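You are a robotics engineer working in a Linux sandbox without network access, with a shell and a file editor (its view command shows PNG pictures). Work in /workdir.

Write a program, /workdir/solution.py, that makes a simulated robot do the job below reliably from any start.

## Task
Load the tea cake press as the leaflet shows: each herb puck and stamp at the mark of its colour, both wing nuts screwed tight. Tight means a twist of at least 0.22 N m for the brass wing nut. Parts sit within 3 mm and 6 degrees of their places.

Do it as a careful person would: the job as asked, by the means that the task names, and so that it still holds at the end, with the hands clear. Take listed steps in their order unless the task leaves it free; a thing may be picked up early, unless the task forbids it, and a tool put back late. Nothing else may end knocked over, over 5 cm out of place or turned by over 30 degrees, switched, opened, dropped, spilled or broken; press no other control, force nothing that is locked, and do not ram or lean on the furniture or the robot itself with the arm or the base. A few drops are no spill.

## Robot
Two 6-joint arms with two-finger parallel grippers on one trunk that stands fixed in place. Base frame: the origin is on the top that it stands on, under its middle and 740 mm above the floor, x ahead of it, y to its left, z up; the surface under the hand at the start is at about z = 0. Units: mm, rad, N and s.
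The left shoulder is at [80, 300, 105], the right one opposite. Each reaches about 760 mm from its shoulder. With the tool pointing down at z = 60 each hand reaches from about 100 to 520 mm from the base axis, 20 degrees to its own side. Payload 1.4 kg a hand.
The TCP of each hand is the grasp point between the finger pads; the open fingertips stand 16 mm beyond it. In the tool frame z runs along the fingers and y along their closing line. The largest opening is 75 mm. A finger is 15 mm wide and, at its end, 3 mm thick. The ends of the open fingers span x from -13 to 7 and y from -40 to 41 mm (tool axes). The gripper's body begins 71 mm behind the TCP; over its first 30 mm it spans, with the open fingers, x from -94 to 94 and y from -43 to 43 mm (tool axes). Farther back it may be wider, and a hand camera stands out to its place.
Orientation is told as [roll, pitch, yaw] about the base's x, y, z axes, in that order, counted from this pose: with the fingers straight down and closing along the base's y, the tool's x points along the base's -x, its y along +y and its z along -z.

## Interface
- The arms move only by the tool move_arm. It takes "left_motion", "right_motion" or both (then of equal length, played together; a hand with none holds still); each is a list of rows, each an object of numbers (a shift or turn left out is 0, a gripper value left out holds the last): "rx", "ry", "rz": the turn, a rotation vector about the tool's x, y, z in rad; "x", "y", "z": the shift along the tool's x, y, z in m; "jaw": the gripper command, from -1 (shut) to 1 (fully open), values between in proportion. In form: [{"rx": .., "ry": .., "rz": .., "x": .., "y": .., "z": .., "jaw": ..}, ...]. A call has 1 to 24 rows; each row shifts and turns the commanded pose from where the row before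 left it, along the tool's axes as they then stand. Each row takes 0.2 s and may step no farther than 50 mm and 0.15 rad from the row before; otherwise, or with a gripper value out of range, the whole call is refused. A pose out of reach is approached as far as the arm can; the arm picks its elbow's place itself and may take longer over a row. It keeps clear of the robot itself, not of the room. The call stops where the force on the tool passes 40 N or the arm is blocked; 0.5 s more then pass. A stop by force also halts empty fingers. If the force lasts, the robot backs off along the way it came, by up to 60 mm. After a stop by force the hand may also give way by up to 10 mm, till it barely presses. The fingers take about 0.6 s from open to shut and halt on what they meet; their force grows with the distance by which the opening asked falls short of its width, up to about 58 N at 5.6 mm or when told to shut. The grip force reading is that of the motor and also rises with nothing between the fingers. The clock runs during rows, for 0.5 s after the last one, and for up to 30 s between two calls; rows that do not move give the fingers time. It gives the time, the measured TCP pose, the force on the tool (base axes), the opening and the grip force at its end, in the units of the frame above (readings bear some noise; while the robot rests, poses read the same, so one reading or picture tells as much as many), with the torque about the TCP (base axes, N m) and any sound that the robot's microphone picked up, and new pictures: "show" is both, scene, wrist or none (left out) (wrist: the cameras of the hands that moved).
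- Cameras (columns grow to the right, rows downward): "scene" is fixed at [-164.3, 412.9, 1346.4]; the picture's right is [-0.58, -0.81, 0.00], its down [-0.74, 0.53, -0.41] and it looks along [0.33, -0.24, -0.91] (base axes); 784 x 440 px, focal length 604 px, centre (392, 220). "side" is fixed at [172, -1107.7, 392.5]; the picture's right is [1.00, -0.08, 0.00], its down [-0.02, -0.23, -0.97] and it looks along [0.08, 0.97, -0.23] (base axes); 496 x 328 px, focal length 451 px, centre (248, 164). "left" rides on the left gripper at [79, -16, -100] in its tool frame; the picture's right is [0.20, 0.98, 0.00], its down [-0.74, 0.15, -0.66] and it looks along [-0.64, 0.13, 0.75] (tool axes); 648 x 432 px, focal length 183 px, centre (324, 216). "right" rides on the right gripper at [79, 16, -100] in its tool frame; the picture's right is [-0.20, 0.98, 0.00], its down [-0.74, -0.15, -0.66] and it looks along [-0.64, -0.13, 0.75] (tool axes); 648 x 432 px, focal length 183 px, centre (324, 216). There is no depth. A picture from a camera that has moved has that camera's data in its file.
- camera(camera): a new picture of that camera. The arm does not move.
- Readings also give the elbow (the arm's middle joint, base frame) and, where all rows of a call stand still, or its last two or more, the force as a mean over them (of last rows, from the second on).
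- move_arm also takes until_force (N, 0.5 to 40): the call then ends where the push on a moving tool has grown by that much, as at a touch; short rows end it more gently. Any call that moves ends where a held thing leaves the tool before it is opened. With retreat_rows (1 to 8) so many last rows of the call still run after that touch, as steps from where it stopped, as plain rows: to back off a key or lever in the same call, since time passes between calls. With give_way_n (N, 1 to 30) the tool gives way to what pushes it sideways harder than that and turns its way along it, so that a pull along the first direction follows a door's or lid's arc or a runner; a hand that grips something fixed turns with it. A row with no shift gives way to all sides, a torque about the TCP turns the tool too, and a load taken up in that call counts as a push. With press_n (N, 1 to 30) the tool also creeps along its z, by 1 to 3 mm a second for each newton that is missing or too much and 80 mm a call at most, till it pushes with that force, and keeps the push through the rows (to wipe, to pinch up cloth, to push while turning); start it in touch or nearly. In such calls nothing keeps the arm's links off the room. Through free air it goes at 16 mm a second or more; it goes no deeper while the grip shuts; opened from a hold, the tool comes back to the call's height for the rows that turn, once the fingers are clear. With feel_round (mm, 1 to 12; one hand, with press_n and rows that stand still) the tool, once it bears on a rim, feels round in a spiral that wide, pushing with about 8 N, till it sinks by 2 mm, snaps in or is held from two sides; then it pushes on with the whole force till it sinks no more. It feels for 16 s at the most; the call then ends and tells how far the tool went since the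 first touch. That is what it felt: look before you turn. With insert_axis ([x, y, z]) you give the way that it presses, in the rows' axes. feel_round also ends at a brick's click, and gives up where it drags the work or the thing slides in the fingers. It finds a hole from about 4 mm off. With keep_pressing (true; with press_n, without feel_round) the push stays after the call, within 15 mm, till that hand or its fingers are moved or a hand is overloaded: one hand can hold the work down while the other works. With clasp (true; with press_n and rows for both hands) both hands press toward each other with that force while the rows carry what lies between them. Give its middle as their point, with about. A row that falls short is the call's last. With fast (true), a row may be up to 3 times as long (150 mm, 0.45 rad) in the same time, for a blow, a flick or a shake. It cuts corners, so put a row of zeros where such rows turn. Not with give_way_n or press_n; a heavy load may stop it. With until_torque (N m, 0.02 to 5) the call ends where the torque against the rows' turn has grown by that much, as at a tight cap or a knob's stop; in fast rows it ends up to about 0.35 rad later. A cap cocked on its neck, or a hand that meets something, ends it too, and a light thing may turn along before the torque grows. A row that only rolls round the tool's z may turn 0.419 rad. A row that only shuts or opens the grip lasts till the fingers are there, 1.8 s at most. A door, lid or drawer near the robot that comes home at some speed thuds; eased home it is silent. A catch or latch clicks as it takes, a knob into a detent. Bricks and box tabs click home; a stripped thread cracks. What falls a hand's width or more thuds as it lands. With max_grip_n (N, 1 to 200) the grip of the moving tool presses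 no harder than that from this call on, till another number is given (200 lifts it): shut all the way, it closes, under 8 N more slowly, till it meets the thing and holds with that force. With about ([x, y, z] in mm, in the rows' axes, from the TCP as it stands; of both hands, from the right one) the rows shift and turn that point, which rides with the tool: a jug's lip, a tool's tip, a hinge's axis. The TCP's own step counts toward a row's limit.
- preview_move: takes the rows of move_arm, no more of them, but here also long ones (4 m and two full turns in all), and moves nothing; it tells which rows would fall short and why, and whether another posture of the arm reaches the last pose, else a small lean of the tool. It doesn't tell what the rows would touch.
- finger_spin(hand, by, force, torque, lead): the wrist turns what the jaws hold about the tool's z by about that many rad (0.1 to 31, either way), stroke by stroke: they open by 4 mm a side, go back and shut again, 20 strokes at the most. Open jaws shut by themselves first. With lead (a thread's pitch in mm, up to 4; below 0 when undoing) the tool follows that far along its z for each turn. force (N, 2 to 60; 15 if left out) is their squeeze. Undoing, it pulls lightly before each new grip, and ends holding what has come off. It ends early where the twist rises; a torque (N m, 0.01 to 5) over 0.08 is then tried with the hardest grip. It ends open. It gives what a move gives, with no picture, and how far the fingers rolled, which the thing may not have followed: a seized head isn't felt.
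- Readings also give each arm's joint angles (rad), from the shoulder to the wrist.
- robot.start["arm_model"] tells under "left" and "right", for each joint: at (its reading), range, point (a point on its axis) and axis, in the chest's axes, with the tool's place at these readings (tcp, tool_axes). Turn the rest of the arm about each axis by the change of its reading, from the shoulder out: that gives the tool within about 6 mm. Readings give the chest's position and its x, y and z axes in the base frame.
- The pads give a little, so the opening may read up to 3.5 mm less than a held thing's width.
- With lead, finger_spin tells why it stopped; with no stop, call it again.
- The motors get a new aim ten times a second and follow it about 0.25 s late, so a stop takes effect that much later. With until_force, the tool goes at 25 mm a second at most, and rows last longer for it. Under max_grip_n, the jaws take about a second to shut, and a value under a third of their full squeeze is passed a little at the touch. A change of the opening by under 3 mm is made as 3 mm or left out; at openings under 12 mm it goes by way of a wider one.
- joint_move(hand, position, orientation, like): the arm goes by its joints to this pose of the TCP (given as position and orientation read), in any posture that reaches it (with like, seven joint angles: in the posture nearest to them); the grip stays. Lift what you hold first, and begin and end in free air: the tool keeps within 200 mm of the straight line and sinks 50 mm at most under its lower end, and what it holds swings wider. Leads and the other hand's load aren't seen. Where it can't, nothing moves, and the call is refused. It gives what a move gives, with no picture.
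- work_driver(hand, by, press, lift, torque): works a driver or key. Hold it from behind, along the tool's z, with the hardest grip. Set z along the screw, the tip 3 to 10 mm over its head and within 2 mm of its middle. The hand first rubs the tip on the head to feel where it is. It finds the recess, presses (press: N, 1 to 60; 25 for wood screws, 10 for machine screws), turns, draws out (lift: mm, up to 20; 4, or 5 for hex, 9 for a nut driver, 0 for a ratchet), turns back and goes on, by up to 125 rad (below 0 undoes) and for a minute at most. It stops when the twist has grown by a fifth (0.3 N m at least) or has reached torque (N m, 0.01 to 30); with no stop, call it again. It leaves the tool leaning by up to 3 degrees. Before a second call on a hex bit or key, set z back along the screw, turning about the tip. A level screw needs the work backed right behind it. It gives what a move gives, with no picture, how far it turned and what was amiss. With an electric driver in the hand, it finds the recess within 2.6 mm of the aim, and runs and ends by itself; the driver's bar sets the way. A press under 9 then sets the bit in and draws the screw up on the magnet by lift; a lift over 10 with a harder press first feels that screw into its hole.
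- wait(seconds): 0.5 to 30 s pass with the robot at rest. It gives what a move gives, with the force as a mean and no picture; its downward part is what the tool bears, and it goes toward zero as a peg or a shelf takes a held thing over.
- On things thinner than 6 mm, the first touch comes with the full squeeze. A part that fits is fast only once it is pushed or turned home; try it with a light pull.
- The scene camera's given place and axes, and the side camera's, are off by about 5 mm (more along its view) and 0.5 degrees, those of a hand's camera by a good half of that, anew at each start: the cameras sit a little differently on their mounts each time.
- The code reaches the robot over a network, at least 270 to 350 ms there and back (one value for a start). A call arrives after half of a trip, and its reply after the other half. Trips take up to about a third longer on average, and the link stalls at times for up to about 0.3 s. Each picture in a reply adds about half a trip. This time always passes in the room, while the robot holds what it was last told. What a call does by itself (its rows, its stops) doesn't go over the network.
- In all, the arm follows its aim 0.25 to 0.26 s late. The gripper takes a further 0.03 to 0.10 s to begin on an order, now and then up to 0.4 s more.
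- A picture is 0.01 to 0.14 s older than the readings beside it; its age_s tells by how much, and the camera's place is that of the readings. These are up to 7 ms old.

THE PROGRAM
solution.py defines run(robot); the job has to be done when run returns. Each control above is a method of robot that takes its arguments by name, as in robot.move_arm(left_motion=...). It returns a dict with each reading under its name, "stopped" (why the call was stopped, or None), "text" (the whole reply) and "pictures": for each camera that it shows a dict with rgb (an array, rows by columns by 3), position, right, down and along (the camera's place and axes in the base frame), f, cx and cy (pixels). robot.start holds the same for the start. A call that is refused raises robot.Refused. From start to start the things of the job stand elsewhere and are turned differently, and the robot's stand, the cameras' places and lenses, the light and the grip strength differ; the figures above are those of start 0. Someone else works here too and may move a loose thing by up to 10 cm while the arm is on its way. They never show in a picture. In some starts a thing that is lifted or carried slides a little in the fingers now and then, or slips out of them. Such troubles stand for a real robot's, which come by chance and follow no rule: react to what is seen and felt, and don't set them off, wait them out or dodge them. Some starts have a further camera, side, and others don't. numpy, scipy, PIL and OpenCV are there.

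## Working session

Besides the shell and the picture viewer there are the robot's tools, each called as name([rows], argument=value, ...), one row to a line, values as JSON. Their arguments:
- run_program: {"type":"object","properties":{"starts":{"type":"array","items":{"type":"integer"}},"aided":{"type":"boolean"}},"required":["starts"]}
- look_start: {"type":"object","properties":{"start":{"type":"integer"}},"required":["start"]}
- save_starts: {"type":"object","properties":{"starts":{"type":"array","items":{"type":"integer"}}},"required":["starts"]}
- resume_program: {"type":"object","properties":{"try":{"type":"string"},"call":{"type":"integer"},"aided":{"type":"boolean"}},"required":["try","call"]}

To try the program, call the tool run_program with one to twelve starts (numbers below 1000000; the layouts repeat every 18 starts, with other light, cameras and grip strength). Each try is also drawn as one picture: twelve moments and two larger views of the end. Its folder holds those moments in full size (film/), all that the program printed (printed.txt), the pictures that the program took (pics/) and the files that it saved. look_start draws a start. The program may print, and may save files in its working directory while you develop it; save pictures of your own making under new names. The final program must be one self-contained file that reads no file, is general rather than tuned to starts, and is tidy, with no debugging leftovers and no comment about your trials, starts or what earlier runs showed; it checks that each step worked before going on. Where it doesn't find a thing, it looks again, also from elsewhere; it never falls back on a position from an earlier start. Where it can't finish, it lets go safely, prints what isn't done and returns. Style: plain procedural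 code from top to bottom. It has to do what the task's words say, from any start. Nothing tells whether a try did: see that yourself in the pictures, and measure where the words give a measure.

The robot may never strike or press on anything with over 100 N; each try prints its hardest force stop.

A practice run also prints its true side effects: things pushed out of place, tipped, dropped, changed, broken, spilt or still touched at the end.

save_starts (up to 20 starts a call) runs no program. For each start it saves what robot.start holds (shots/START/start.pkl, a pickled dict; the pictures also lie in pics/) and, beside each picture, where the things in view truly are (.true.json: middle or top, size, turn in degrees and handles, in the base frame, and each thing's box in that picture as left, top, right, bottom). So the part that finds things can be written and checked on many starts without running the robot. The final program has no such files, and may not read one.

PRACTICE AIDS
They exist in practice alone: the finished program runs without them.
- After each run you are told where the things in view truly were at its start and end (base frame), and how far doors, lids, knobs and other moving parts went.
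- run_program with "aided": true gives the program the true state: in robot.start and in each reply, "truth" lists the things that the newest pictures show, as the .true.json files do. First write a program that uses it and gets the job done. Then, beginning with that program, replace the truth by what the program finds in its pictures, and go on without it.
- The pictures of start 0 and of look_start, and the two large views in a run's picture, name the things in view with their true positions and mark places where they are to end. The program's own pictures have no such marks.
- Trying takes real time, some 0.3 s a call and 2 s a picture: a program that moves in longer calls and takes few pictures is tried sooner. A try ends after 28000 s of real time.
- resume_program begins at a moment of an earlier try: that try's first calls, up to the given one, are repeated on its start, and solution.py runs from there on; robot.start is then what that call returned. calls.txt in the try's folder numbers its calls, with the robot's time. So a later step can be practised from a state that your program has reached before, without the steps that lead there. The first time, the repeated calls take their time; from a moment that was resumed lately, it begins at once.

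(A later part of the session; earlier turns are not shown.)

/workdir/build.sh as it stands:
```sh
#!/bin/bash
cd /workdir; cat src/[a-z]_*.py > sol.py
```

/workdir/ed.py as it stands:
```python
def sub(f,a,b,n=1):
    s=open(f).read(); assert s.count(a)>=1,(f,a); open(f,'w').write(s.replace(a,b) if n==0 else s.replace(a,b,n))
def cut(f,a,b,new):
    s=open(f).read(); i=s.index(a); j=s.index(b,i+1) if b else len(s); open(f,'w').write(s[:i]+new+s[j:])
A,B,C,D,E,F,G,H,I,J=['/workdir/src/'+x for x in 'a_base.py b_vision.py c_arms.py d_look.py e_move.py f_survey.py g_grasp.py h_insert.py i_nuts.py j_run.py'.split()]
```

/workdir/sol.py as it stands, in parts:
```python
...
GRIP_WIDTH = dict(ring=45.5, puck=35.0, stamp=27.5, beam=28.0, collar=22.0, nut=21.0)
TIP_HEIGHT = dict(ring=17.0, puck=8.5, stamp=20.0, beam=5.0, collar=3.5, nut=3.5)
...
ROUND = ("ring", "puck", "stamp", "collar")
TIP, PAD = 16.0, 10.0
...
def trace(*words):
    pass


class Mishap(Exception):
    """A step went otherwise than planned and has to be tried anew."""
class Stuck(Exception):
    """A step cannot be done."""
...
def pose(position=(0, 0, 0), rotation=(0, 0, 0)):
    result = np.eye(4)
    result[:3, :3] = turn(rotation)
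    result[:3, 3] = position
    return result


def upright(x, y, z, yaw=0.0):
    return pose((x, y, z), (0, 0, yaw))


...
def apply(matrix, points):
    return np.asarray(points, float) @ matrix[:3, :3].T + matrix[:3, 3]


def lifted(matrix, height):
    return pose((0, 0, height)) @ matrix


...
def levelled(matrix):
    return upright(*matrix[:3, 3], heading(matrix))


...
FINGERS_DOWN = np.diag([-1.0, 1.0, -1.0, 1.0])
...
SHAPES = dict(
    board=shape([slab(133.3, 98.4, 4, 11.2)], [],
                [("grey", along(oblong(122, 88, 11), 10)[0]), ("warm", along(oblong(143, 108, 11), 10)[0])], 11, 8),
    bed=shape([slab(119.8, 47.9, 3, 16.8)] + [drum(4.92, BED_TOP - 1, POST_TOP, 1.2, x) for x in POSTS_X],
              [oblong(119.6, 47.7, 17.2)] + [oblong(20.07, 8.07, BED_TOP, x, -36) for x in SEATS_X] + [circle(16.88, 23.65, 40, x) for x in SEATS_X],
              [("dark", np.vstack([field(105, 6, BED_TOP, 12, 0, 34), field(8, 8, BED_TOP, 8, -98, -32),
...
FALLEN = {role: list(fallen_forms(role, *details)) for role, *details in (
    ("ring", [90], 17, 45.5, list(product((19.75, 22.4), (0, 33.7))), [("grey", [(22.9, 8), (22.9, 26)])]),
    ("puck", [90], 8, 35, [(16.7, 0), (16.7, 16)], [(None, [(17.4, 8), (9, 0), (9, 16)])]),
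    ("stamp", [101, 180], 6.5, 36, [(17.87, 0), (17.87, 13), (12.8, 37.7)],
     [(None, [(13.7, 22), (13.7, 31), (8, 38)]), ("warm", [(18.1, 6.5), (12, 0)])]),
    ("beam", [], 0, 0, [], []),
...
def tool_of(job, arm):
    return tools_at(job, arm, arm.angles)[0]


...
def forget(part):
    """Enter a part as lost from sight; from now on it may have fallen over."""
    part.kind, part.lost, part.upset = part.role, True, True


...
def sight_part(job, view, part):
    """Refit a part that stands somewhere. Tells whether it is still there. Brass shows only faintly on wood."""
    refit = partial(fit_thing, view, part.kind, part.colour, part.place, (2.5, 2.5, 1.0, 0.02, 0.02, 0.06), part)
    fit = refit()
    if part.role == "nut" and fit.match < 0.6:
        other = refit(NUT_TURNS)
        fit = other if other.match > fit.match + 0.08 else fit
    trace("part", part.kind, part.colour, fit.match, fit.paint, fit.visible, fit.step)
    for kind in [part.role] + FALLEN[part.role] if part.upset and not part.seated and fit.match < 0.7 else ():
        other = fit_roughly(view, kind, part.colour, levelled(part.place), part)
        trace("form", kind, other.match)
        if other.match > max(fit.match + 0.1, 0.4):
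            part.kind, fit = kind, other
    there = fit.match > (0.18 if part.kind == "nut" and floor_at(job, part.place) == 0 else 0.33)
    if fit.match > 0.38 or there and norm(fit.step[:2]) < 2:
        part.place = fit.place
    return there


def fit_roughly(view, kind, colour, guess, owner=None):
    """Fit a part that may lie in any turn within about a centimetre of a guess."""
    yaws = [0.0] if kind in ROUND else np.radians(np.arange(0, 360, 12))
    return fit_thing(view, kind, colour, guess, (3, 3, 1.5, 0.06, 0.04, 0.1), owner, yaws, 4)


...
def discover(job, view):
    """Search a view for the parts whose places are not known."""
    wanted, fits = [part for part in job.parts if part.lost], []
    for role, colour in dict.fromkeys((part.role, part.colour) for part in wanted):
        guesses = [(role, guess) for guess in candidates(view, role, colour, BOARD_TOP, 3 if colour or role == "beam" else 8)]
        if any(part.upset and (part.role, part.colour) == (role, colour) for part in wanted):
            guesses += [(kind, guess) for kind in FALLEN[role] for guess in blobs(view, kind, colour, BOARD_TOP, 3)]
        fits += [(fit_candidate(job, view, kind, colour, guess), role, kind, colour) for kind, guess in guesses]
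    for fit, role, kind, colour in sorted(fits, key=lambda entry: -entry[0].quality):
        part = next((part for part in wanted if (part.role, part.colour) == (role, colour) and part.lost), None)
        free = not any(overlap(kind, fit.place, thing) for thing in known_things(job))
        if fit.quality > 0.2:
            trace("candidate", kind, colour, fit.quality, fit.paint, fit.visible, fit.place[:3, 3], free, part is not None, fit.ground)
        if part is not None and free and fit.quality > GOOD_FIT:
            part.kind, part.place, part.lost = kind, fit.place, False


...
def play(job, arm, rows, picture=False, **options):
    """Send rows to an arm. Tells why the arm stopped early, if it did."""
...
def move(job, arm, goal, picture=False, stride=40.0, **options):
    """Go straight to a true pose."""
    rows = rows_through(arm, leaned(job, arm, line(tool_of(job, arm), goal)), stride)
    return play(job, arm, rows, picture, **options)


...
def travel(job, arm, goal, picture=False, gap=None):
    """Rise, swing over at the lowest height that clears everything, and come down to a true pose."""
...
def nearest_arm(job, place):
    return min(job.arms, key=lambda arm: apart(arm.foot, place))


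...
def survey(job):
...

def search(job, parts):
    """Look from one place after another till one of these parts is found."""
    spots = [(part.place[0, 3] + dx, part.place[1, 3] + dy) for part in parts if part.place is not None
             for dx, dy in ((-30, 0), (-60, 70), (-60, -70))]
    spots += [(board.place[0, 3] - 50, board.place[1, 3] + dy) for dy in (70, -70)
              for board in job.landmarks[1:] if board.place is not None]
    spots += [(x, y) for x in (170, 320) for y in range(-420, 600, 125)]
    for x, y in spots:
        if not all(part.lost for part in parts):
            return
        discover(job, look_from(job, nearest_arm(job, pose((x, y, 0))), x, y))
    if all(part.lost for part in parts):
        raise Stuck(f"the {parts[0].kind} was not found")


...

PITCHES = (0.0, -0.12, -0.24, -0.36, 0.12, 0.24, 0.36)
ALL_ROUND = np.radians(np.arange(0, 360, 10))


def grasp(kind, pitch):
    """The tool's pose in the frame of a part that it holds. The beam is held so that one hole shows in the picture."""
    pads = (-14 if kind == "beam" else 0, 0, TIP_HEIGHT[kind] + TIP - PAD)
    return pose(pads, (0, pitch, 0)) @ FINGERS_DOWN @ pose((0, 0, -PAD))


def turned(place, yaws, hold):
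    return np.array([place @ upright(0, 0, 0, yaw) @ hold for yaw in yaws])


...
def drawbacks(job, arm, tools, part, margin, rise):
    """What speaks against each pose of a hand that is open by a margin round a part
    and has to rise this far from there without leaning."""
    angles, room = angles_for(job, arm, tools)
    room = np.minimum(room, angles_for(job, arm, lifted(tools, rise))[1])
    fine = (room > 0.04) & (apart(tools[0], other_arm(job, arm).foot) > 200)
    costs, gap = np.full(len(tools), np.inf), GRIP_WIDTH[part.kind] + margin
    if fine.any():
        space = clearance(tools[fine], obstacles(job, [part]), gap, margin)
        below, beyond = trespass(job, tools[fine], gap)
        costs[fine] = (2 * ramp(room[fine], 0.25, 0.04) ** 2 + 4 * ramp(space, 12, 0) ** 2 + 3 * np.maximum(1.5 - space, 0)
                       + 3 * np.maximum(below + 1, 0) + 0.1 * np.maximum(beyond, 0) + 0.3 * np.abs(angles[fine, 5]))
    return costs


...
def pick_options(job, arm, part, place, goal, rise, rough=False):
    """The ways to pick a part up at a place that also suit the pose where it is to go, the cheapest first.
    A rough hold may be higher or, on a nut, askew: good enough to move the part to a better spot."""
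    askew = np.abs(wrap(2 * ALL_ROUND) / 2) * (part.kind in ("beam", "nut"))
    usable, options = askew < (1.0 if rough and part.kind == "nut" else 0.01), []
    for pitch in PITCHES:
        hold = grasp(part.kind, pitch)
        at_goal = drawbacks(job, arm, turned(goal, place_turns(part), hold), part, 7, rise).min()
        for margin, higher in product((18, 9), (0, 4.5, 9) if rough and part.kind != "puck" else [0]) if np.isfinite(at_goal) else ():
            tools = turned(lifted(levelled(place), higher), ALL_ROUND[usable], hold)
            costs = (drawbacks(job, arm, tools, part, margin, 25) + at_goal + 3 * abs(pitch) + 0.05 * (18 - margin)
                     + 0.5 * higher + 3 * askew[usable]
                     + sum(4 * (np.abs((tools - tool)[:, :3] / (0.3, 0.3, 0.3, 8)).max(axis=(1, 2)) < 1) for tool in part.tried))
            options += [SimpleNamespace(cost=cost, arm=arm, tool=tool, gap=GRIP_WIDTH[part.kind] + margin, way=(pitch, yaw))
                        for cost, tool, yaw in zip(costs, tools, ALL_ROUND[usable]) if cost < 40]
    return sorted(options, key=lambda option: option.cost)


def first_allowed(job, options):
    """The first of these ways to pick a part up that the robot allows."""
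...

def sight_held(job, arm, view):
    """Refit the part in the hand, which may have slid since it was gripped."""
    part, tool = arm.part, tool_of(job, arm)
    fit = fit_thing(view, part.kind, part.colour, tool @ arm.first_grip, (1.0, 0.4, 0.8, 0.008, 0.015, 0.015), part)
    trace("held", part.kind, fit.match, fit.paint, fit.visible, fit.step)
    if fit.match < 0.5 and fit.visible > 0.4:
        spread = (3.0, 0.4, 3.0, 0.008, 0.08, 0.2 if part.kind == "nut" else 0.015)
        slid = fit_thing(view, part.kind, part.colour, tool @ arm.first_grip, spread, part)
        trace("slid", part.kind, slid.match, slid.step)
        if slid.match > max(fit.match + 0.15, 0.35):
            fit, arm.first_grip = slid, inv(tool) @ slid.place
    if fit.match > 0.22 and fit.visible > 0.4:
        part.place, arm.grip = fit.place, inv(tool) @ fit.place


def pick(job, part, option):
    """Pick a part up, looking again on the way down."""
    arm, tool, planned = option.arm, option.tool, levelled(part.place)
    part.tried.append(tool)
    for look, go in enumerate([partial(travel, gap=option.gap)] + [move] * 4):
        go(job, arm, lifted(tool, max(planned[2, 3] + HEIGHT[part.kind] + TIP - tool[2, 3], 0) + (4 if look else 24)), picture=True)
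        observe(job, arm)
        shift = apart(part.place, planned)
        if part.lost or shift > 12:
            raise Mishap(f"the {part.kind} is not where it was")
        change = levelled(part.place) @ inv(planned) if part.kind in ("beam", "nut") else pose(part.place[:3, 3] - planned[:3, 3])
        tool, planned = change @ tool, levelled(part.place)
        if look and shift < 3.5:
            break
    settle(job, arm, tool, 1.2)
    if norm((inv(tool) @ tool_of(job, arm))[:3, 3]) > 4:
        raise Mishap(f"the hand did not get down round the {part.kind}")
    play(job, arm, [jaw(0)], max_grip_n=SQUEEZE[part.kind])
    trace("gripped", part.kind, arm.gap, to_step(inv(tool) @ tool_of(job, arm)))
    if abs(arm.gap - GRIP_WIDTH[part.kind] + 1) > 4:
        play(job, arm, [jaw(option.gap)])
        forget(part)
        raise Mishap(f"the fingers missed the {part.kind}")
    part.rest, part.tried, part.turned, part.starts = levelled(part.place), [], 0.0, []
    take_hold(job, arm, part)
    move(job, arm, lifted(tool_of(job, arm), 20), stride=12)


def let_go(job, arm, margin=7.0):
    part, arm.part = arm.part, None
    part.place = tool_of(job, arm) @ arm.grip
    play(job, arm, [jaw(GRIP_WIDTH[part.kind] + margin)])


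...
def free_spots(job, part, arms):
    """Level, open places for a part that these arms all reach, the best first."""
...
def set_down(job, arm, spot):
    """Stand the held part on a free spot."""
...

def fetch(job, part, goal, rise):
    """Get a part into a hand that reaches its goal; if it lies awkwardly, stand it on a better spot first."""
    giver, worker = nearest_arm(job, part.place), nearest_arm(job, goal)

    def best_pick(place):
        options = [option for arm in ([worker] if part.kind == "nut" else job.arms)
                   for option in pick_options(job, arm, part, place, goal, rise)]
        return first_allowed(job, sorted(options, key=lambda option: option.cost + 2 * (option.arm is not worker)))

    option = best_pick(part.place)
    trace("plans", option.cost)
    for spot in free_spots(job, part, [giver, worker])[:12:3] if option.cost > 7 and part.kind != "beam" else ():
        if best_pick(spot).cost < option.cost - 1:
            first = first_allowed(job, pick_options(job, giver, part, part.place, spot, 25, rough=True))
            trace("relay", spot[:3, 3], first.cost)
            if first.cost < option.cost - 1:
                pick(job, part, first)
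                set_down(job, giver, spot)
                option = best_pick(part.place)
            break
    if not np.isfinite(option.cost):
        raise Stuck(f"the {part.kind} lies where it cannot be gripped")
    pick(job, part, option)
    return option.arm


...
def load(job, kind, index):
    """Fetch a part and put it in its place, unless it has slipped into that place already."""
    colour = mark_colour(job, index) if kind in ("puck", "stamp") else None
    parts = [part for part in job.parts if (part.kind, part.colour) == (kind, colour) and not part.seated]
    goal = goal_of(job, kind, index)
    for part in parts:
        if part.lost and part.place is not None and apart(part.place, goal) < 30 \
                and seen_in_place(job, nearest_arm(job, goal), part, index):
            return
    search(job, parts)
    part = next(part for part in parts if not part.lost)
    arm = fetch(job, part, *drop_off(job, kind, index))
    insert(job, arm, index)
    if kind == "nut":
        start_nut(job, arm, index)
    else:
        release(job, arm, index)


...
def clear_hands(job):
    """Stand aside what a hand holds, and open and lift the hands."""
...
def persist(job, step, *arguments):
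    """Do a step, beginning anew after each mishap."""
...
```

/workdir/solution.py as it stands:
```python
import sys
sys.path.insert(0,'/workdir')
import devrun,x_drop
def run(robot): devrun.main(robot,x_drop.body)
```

View /workdir/v/a.png

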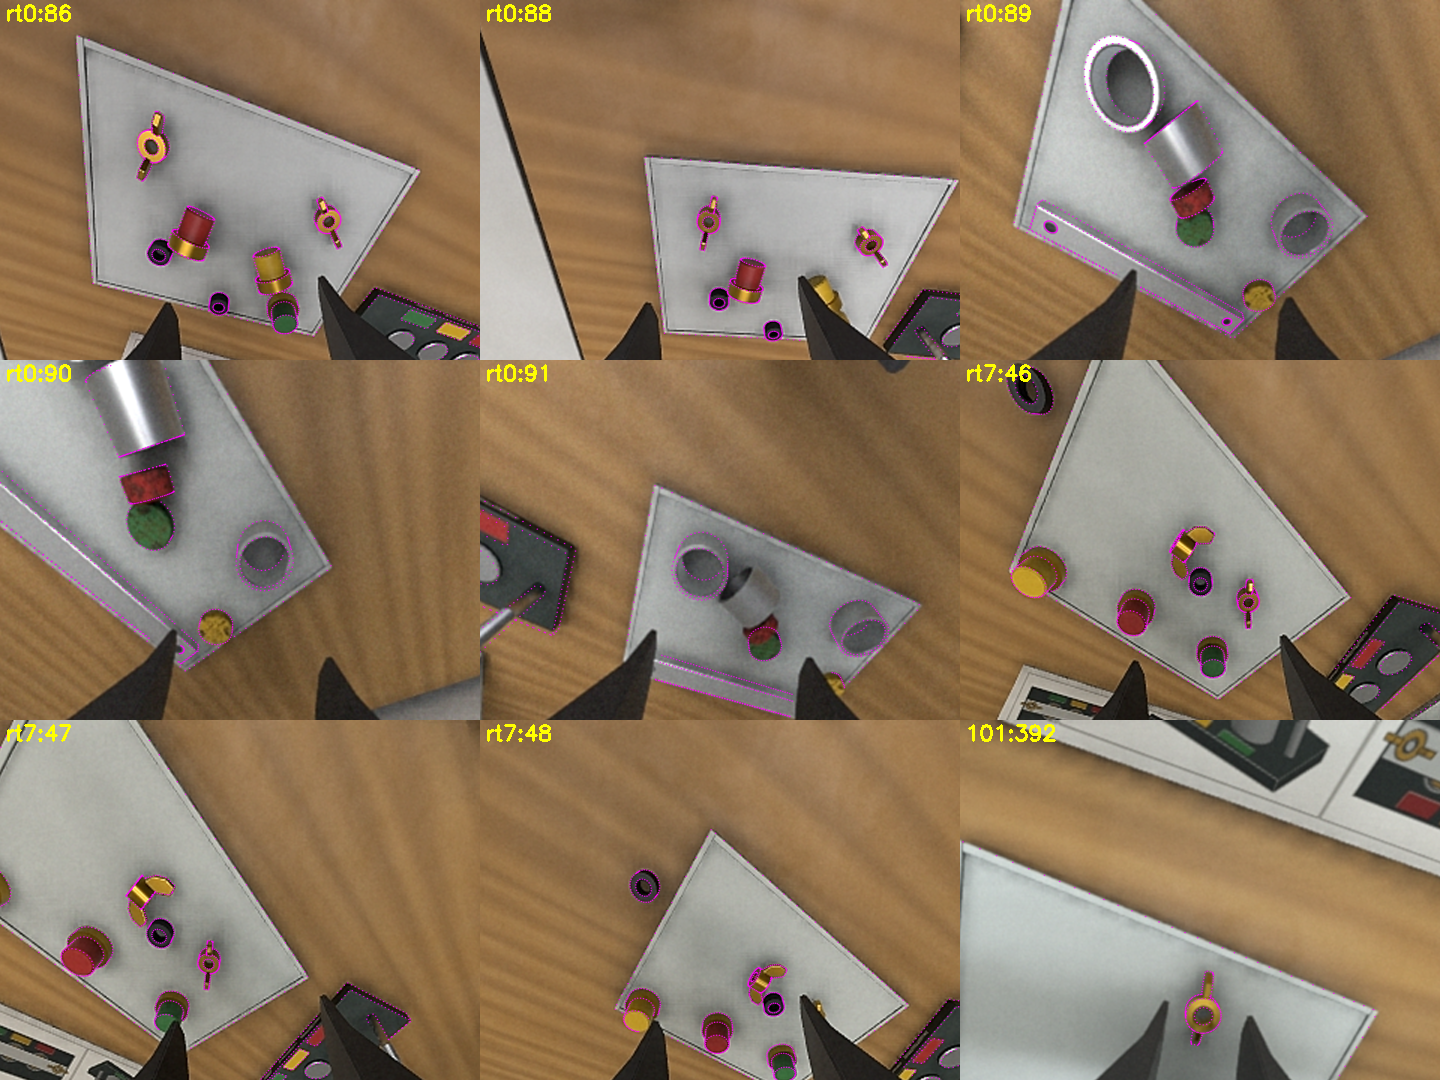

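```bash
cd /workdir && python - <<'P'
from ed import *
cut(D,'    for kind in [part.role] + FALLEN[part.role] if part.upset','    there = fit.match','''    if part.upset and not part.seated and fit.match < 0.7:
        rivals = {kind: fit_roughly(view, kind, part.colour, levelled(part.place), part)
                  for kind in [part.role] + FALLEN[part.role] if kind != part.kind}
        trace("form", {kind: round(each.match, 2) for kind, each in rivals.items()})
        for kind in sorted(rivals, key=lambda kind: -rivals[kind].match):
            if rivals[kind].match > max(fit.match + 0.1, 0.4):
                part.kind, fit = kind, rivals[kind]
''')
sub(D,'key=lambda entry: -entry[0].quality):','key=lambda entry: -entry[0].quality - 0.08 * (entry[2] == entry[1])):')
sub(G,'''                     + 0.5 * higher + 3 * askew[usable]
                     + sum(4 * (np.abs((tools - tool)[:, :3] / (0.3, 0.3, 0.3, 8)).max(axis=(1, 2)) < 1) for tool in part.tried))
''','''                     + 0.5 * higher + 3 * askew[usable])
''')
sub(G,'''0.3 * np.abs(angles[fine, 5]))
    return costs
''','''0.3 * np.abs(angles[fine, 5]))
    return costs + sum(4 * (np.abs((tools - tool)[:, :3] / (0.3, 0.3, 0.3, 8)).max(axis=(1, 2)) < 1) for tool in part.tried)
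''')
sub(G,'''    and has to rise this far from there without leaning."""''','''    and has to rise this far from there without leaning. A pose that has failed before counts as worse."""''')
sub(G,'arm, tool, planned = option.arm, option.tool, levelled(part.place)','arm, tool, kind, planned = option.arm, option.tool, part.kind, levelled(part.place)')
sub(G,'''        if part.lost or shift > 12:
            raise Mishap(f"the {part.kind} is not where it was")
        change = levelled(part.place) @ inv(planned) if part.kind in ("beam", "nut") else pose(part.place[:3, 3] - planned[:3, 3])
''','''        if part.lost or part.kind != kind or shift > 12:
            raise Mishap(f"the {part.role} is not where or how it was")
        change = pose(part.place[:3, 3] - planned[:3, 3]) if kind in ROUND else levelled(part.place) @ inv(planned)
''')
sub(G,'''    sight_held(job, arm, view)
    return view''','''    if arm.part.kind == arm.part.role:
        sight_held(job, arm, view)
    return view''')
sub(G,'PITCHES = (0.0, -0.12, -0.24, -0.36, 0.12, 0.24, 0.36)\n','PITCHES = (0.0, -0.12, -0.24, -0.36, 0.12, 0.24, 0.36)\nSTEEPEST = 0.62\n')
sub(G,'def fetch(','''def stand_up(job, part):
    """Grip a fallen part with the hand leaning toward its top, and put it down with the hand leaning the other way."""
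    options, either_way = [], part.role in ("ring", "puck", "collar") or "180" in part.kind
    for arm, flip, pitch, margin in product(job.arms, (0, np.pi), PITCHES + (0.5, STEEPEST), (18, 9)):
        tool, lean = levelled(part.place) @ upright(0, 0, 0, flip) @ grasp(part.kind, pitch), pitch * np.cos(flip)
        righting = -lean + STEEPEST * (1 if either_way and lean < 0 else -1)
        cost = drawbacks(job, arm, tool[None], part, margin, 25)[0] - 8 * abs(righting) + 0.05 * (18 - margin)
        options.append(SimpleNamespace(cost=cost, arm=arm, tool=tool, gap=GRIP_WIDTH[part.kind] + margin, way=(pitch, flip),
                                       tilt=pose(rotation=(0, righting, 0))))
    option = first_allowed(job, sorted((each for each in options if each.cost < 30), key=lambda each: each.cost))
    trace("stand up", part.kind, option.cost, getattr(option, "way", None))
    if not np.isfinite(option.cost):
        raise Stuck(f"the {part.role} has fallen over where it cannot be gripped")
    pick(job, part, option)
    arm, lowest = option.arm, min(apply(option.tilt, body.vertices)[:, 2].min() for body in SHAPES[part.kind].solids)
    arm.grip = arm.grip @ upright(0, 0, 0, option.way[1]) @ inv(lifted(option.tilt, -lowest))
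    spots = free_spots(job, part, [arm])[:80:8] + [part.rest]
    set_down(job, arm, min(spots, key=lambda spot: drawbacks(job, arm, turned(spot, ALL_ROUND, inv(arm.grip)), part, 12, 25).min()))
    forget(part)


def fetch(''')
cut(H,'''    search(job, parts)
    part = next''','    arm = fetch','''    for _ in range(6):
        search(job, parts)
        part = next(part for part in parts if not part.lost)
        if part.kind == kind:
            break
        stand_up(job, part)
    else:
        raise Mishap(f"the {kind} does not stay upright")
''')
sub(H,'if (part.kind, part.colour) == (kind, colour) and not part.seated]','if (part.role, part.colour) == (kind, colour) and not part.seated]')
P
./build.sh; grep -n "part.kind}" sol.py; cat > x_drop.py <<'P'
from sol import *
import sol
def truth(job,role,p):
    return [(t['name'],t['centre'],t['tilt']) for t in job.reply['truth'] if role in t['name'] and norm(np.array(t['centre'][:2])-p[:2])<70]
def lay(job,part,form):
    """put the part down in a fallen attitude (development only)"""
    arm=nearest_arm(job,part.place); rng=job.rng
    if part.role=='nut':
        kind=FALLEN['nut'][0]; GRIP_WIDTH['nut'],w=47.5,GRIP_WIDTH['nut']; TIP_HEIGHT['nut'],th=11,TIP_HEIGHT['nut']; yaws=(np.pi/2,-np.pi/2)
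    else: yaws=ALL_ROUND
    try:
        O=[SimpleNamespace(arm=arm,tool=t,gap=GRIP_WIDTH[part.kind]+16,way=(p,y),cost=drawbacks(job,arm,t[None],part,16,25)[0]-8*abs(p)) for p in(-.36,-.24,0,.24,.36,.5,.62) for y in yaws for t in [levelled(part.place)@upright(0,0,0,y)@grasp(part.kind,p)]]
        o=first_allowed(job,sorted(O,key=lambda o:o.cost)); pick(job,part,o)
        s=-1 if o.way[0]>=0 else 1
        spot=free_spots(job,part,[arm])[0]; best=None
        for lean,h in((1.0,32),(0.85,22),(.7,12)):
            T=np.array([upright(*spot[:2,3],spot[2,3]+h+dict(ring=28,puck=20,stamp=30,collar=14,nut=22)[part.role],y)@pose(rotation=(0,s*lean,0))@FINGERS_DOWN@pose((0,0,-PAD)) for y in ALL_ROUND])
            c=drawbacks(job,arm,T,part,12,25)+rng.uniform(0,1.5,len(T))
            if c.min()<8: best=T[c.argmin()]; break
        if best is None: best=T[c.argmin()]
        travel(job,arm,best); let_go(job,arm,20); play(job,arm,[{},{}]); move(job,arm,lifted(tool_of(job,arm),40))
        part.place=spot; forget(part)
    finally:
        if part.role=='nut': GRIP_WIDTH['nut'],TIP_HEIGHT['nut']=w,th
def right(job,part):
    for k in range(6):
        search(job,[part]); print(' ',part.kind,part.place[:3,3].round(),truth(job,part.role,part.place[:3,3]))
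        if part.kind==part.role: return
        stand_up(job,part)
def body(job):
    survey(job); job.rng=np.random.default_rng(int(abs(job.bed.place[0,3])))
    for k in ROLES:
        P=[q for q in job.parts if q.role==k]
        search(job,P); part=[q for q in P if not q.lost][0]
        while any(q.lost for q in P): search(job,[q for q in P if q.lost])
        sol.trace('STEP lay',k); print(k)
        try: persist(job,lay,part,0); sol.trace('STEP right',k); persist(job,right,part)
        except Stuck as e: print('stuck',e); clear_hands(job)
ROLES=('collar','nut','stamp','puck','ring')
P
```

```text
859:                  for kind in [part.role] + FALLEN[part.role] if kind != part.kind}
1061:    raise Mishap(f"the {part.kind} slipped out of the fingers")
1338:        raise Mishap(f"the hand did not get down round the {part.kind}")
1344:        raise Mishap(f"the fingers missed the {part.kind}")
1433:        raise Stuck(f"the {part.kind} lies where it cannot be gripped")
1574:        raise Mishap(f"the {part.kind} does not sit in its place")
1786:                raise Stuck(f"there is no room to set the {arm.part.kind} down")
```

run_program(starts=[2,4], aided=true)

```text
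start 2: the program ran to its end; ended at 322 s after 118 calls; force stops 0; side effects: none; picture: runs/031_start2/film.png
truly, at the start (base frame, mm): press bed middle [257.0, 182.0, 59.0], turned 135.0 degrees; mould ring middle [242.0, 566.0, 25.0], turned 9.0 degrees; hawthorn puck middle [318.0, 437.0, 16.0], turned -169.0 degrees; red stamp middle [319.0, -144.0, 27.0], turned -20.0 degrees; mould ring middle [236.0, 495.0, 25.0], turned -83.0 degrees; chrysanthemum puck middle [296.0, 586.0, 16.0], turned -83.0 degrees; yellow stamp middle [338.0, -222.0, 27.0], turned -95.0 degrees; mould ring middle [246.0, 412.0, 25.0], turned -83.0 degrees; mint puck middle [314.0, 513.0, 16.0], turned -34.0 degrees; green stamp middle [364.0, -67.0, 27.0], turned 142.0 degrees; press beam middle [368.0, 511.0, 15.0], turned -83.0 degrees; black collar middle [292.0, -92.0, 15.0], turned 70.0 degrees; black collar middle [209.0, -164.0, 15.0], turned 155.0 degrees; brass wing nut middle [263.0, -44.0, 20.0], turned 175.0 degrees; brass wing nut middle [264.0, -235.0, 20.0], turned 39.0 degrees; mould board middle [296.0, 502.0, 6.0], turned -83.0 degrees
truly, at the end (base frame, mm): press bed middle [257.0, 182.0, 59.0], turned 135.0 degrees; mould ring middle [242.0, 566.0, 25.0], turned 9.0 degrees; hawthorn puck middle [345.0, 439.0, 16.0], turned -68.0 degrees; red stamp middle [256.0, -102.0, 27.0], turned -15.0 degrees; mould ring middle [236.0, 495.0, 25.0], turned -83.0 degrees; chrysanthemum puck middle [296.0, 586.0, 16.0], turned -83.0 degrees; yellow stamp middle [338.0, -222.0, 27.0], turned -95.0 degrees; mould ring middle [78.0, 507.0, 17.0], turned 119.0 degrees; mint puck middle [314.0, 513.0, 16.0], turned -34.0 degrees; green stamp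 middle [364.0, -67.0, 27.0], turned 142.0 degrees; press beam middle [368.0, 511.0, 15.0], turned -83.0 degrees; black collar middle [130.0, 116.0, 7.0], turned 7.0 degrees; black collar middle [209.0, -164.0, 15.0], turned 155.0 degrees; brass wing nut middle [241.0, -179.0, 20.0], turned 120.0 degrees; brass wing nut middle [264.0, -235.0, 20.0], turned 39.0 degrees; stamp board middle [295.0, -138.0, 6.0], turned -95.0 degrees
collar
  collar tilted by 90 degrees [ 252. -108.    6.] [('black collar', [253.0, -109.0, 19.0], 90)]
  collar [126. 115.  -0.] [('black collar', [130.0, 116.0, 7.0], 0)]
nut
  nut tilted by 90 degrees [261. -69.   7.] [('brass wing nut', [270.0, -72.0, 18.0], 90)]
  nut [ 236. -177.    7.] [('brass wing nut', [241.0, -179.0, 20.0], 0), ('brass wing nut', [264.0, -235.0, 20.0], 0)]
stamp
  stamp tilted by 101 degrees [ 329. -154.    6.] [('red stamp', [321.0, -150.0, 25.0], 101), ('yellow stamp', [338.0, -222.0, 27.0], 0), ('stamp board', [295.0, -138.0, 6.0], 0)]
  stamp [ 251. -101.    8.] [('red stamp', [256.0, -102.0, 27.0], 0), ('stamp board', [295.0, -138.0, 6.0], 0)]
puck
  puck [343. 439.   8.] [('hawthorn puck', [345.0, 439.0, 16.0], 0)]
ring
  ring tilted by 90 degrees [264. 420.   7.] [('mould ring', [267.0, 419.0, 31.0], 90)]
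  ring [ 76. 510.  -2.] [('mould ring', [78.0, 507.0, 17.0], 0)]
calls 118 pics 41 real 251 s cpu 50 clock 321.7

start 4: the program ran to its end; ended at 508 s after 162 calls; force stops 0; side effects: none; picture: runs/031_start4/film.png
truly, at the start (base frame, mm): press bed middle [333.0, 181.0, 59.0], turned 79.0 degrees; mould ring middle [243.0, 550.0, 25.0], turned -74.0 degrees; hawthorn puck middle [357.0, 410.0, 16.0], turned -74.0 degrees; red stamp middle [346.0, -130.0, 27.0], turned -178.0 degrees; mould ring middle [267.0, 486.0, 25.0], turned -173.0 degrees; chrysanthemum puck middle [320.0, 544.0, 16.0], turned 98.0 degrees; yellow stamp middle [325.0, -227.0, 27.0], turned -31.0 degrees; mould ring middle [289.0, 390.0, 25.0], turned -74.0 degrees; mint puck middle [338.0, 480.0, 16.0], turned 72.0 degrees; green stamp middle [374.0, -58.0, 27.0], turned 7.0 degrees; press beam middle [393.0, 507.0, 15.0], turned -74.0 degrees; black collar middle [262.0, -127.0, 15.0], turned -91.0 degrees; black collar middle [274.0, -184.0, 15.0], turned -37.0 degrees; brass wing nut middle [282.0, -62.0, 20.0], turned -160.0 degrees; brass wing nut middle [226.0, -259.0, 20.0], turned 120.0 degrees; mould board middle [323.0, 487.0, 6.0], turned -74.0 degrees
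truly, at the end (base frame, mm): press bed middle [333.0, 181.0, 59.0], turned 79.0 degrees; mould ring middle [243.0, 550.0, 25.0], turned -74.0 degrees; hawthorn puck middle [337.0, 400.0, 16.0], turned 18.0 degrees; red stamp middle [342.0, -400.0, 19.0], turned 134.0 degrees; mould ring middle [267.0, 486.0, 25.0], turned -173.0 degrees; chrysanthemum puck middle [320.0, 544.0, 16.0], turned 98.0 degrees; yellow stamp middle [325.0, -227.0, 27.0], turned -31.0 degrees; mould ring middle [182.0, 108.0, 17.0], turned 6.0 degrees; mint puck middle [338.0, 480.0, 16.0], turned 72.0 degrees; green stamp middle [374.0, -58.0, 27.0], turned 7.0 degrees; press beam middle [393.0, 507.0, 15.0], turned -74.0 degrees; black collar middle [275.0, -360.0, 7.0], turned 33.0 degrees; black collar middle [274.0, -184.0, 15.0], turned -37.0 degrees; brass wing nut middle [266.0, -127.0, 20.0], turned -149.0 degrees; brass wing nut middle [226.0, -259.0, 20.0], turned 120.0 degrees; stamp board middle [301.0, -155.0, 6.0], turned -91.0 degrees
collar
  collar tilted by 90 degrees [ 256. -118.    6.] [('black collar', [263.0, -117.0, 19.0], 90), ('black collar', [274.0, -184.0, 15.0], 0)]
  collar [ 267. -362.   -1.] [('black collar', [275.0, -360.0, 7.0], 0)]
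nut
  nut tilted by 90 degrees [ 254. -103.    7.] [('brass wing nut', [267.0, -100.0, 17.0], 126)]
Mishap at 140 s: the nut is not where or how it was.
  nut tilted by 140 degrees [ 254. -102.    8.] [('brass wing nut', [267.0, -100.0, 17.0], 126)]
  nut tilted by 90 degrees [ 266. -145.    9.] [('brass wing nut', [273.0, -138.0, 18.0], 90)]
  nut [ 258. -127.    7.] [('brass wing nut', [266.0, -127.0, 20.0], 0)]
stamp
  stamp tilted by 101 degrees [ 337. -148.    5.] [('red stamp', [332.0, -147.0, 25.0], 101), ('stamp board', [301.0, -155.0, 6.0], 0)]
stuck the stamp was not found
puck
  puck [330. 397.   8.] [('hawthorn puck', [337.0, 400.0, 16.0], 180)]
ring
  ring tilted by 90 degrees [282. 418.   7.] [('mould ring', [267.0, 486.0, 25.0], 0), ('mould ring', [289.0, 420.0, 31.0], 90)]
  ring [174. 106.  -1.] [('mould ring', [182.0, 108.0, 17.0], 0)]
calls 162 pics 70 real 416 s cpu 118 clock 507.8
```

```bash
cd /workdir && ls && wc -l src/*.py && cat build.sh final.sh dev_solution.py && ls runs | tail -20
```

```text
__pycache__
bed0.py
bed1.py
build.sh
cal1.py
dev.py
dev_solution.py
devrun.py
e1.py
e2.py
e3.py
ed.py
final.sh
fing.py
fit0.py
geo1.py
geo2.py
geo3.py
geo4.py
io_.py
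kin.py
mont.py
pics
resume.txt
runs
shots
sol.py
solution.py
src
start0
t_att.py
t_beam.py
t_bedfit.py
t_bias.py
t_carry.py
t_crop.py
t_det.py
t_disc.py
t_disc2.py
t_fall.py
t_first.py
t_held.py
t_hole.py
t_ins.py
t_lay.py
t_log.py
t_log2.py
t_log3.py
t_model.py
t_moved.py
t_nut.py
t_nut2.py
t_pickz.py
t_plan.py
t_probe.py
t_reach.py
t_turns.py
t_view.py
t_x.py
tr.py
tr.sh
v
x_drop.py
  272 src/a_base.py
  284 src/b_vision.py
  190 src/c_arms.py
  220 src/d_look.py
  196 src/e_move.py
   55 src/f_survey.py
  218 src/g_grasp.py
  164 src/h_insert.py
  176 src/i_nuts.py
   74 src/j_run.py
 1849 total
#!/bin/bash
cd /workdir; cat src/[a-z]_*.py > sol.py
#!/bin/bash
cd /workdir; ./build.sh
python - <<'P'
import re
s=open('sol.py').read()
s=s.replace('def trace(*words):\n    pass\n\n\n','')
s=re.sub(r'\n *if fit\.quality > 0\.2:\n *trace\(.*','',s)
s=re.sub(r'\n *trace\(.*','',s)
assert not re.search(r'(?<!np\.)trace',s)
compile(s,'s','exec'); open('solution.py','w').write(s)
P
import sys
sys.path.insert(0,'/workdir')
import devrun,sol
def run(robot): devrun.main(robot,sol.do_job)
025_start52
025_start53
025_start54
025_start57
025_start59
025_start65
026_start44
026_start65
027_start101
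027_start114
028_start101
029_start0
029_start1
029_start3
030_start2
030_start4
030_start5
030_start7
031_start2
031_start4
```

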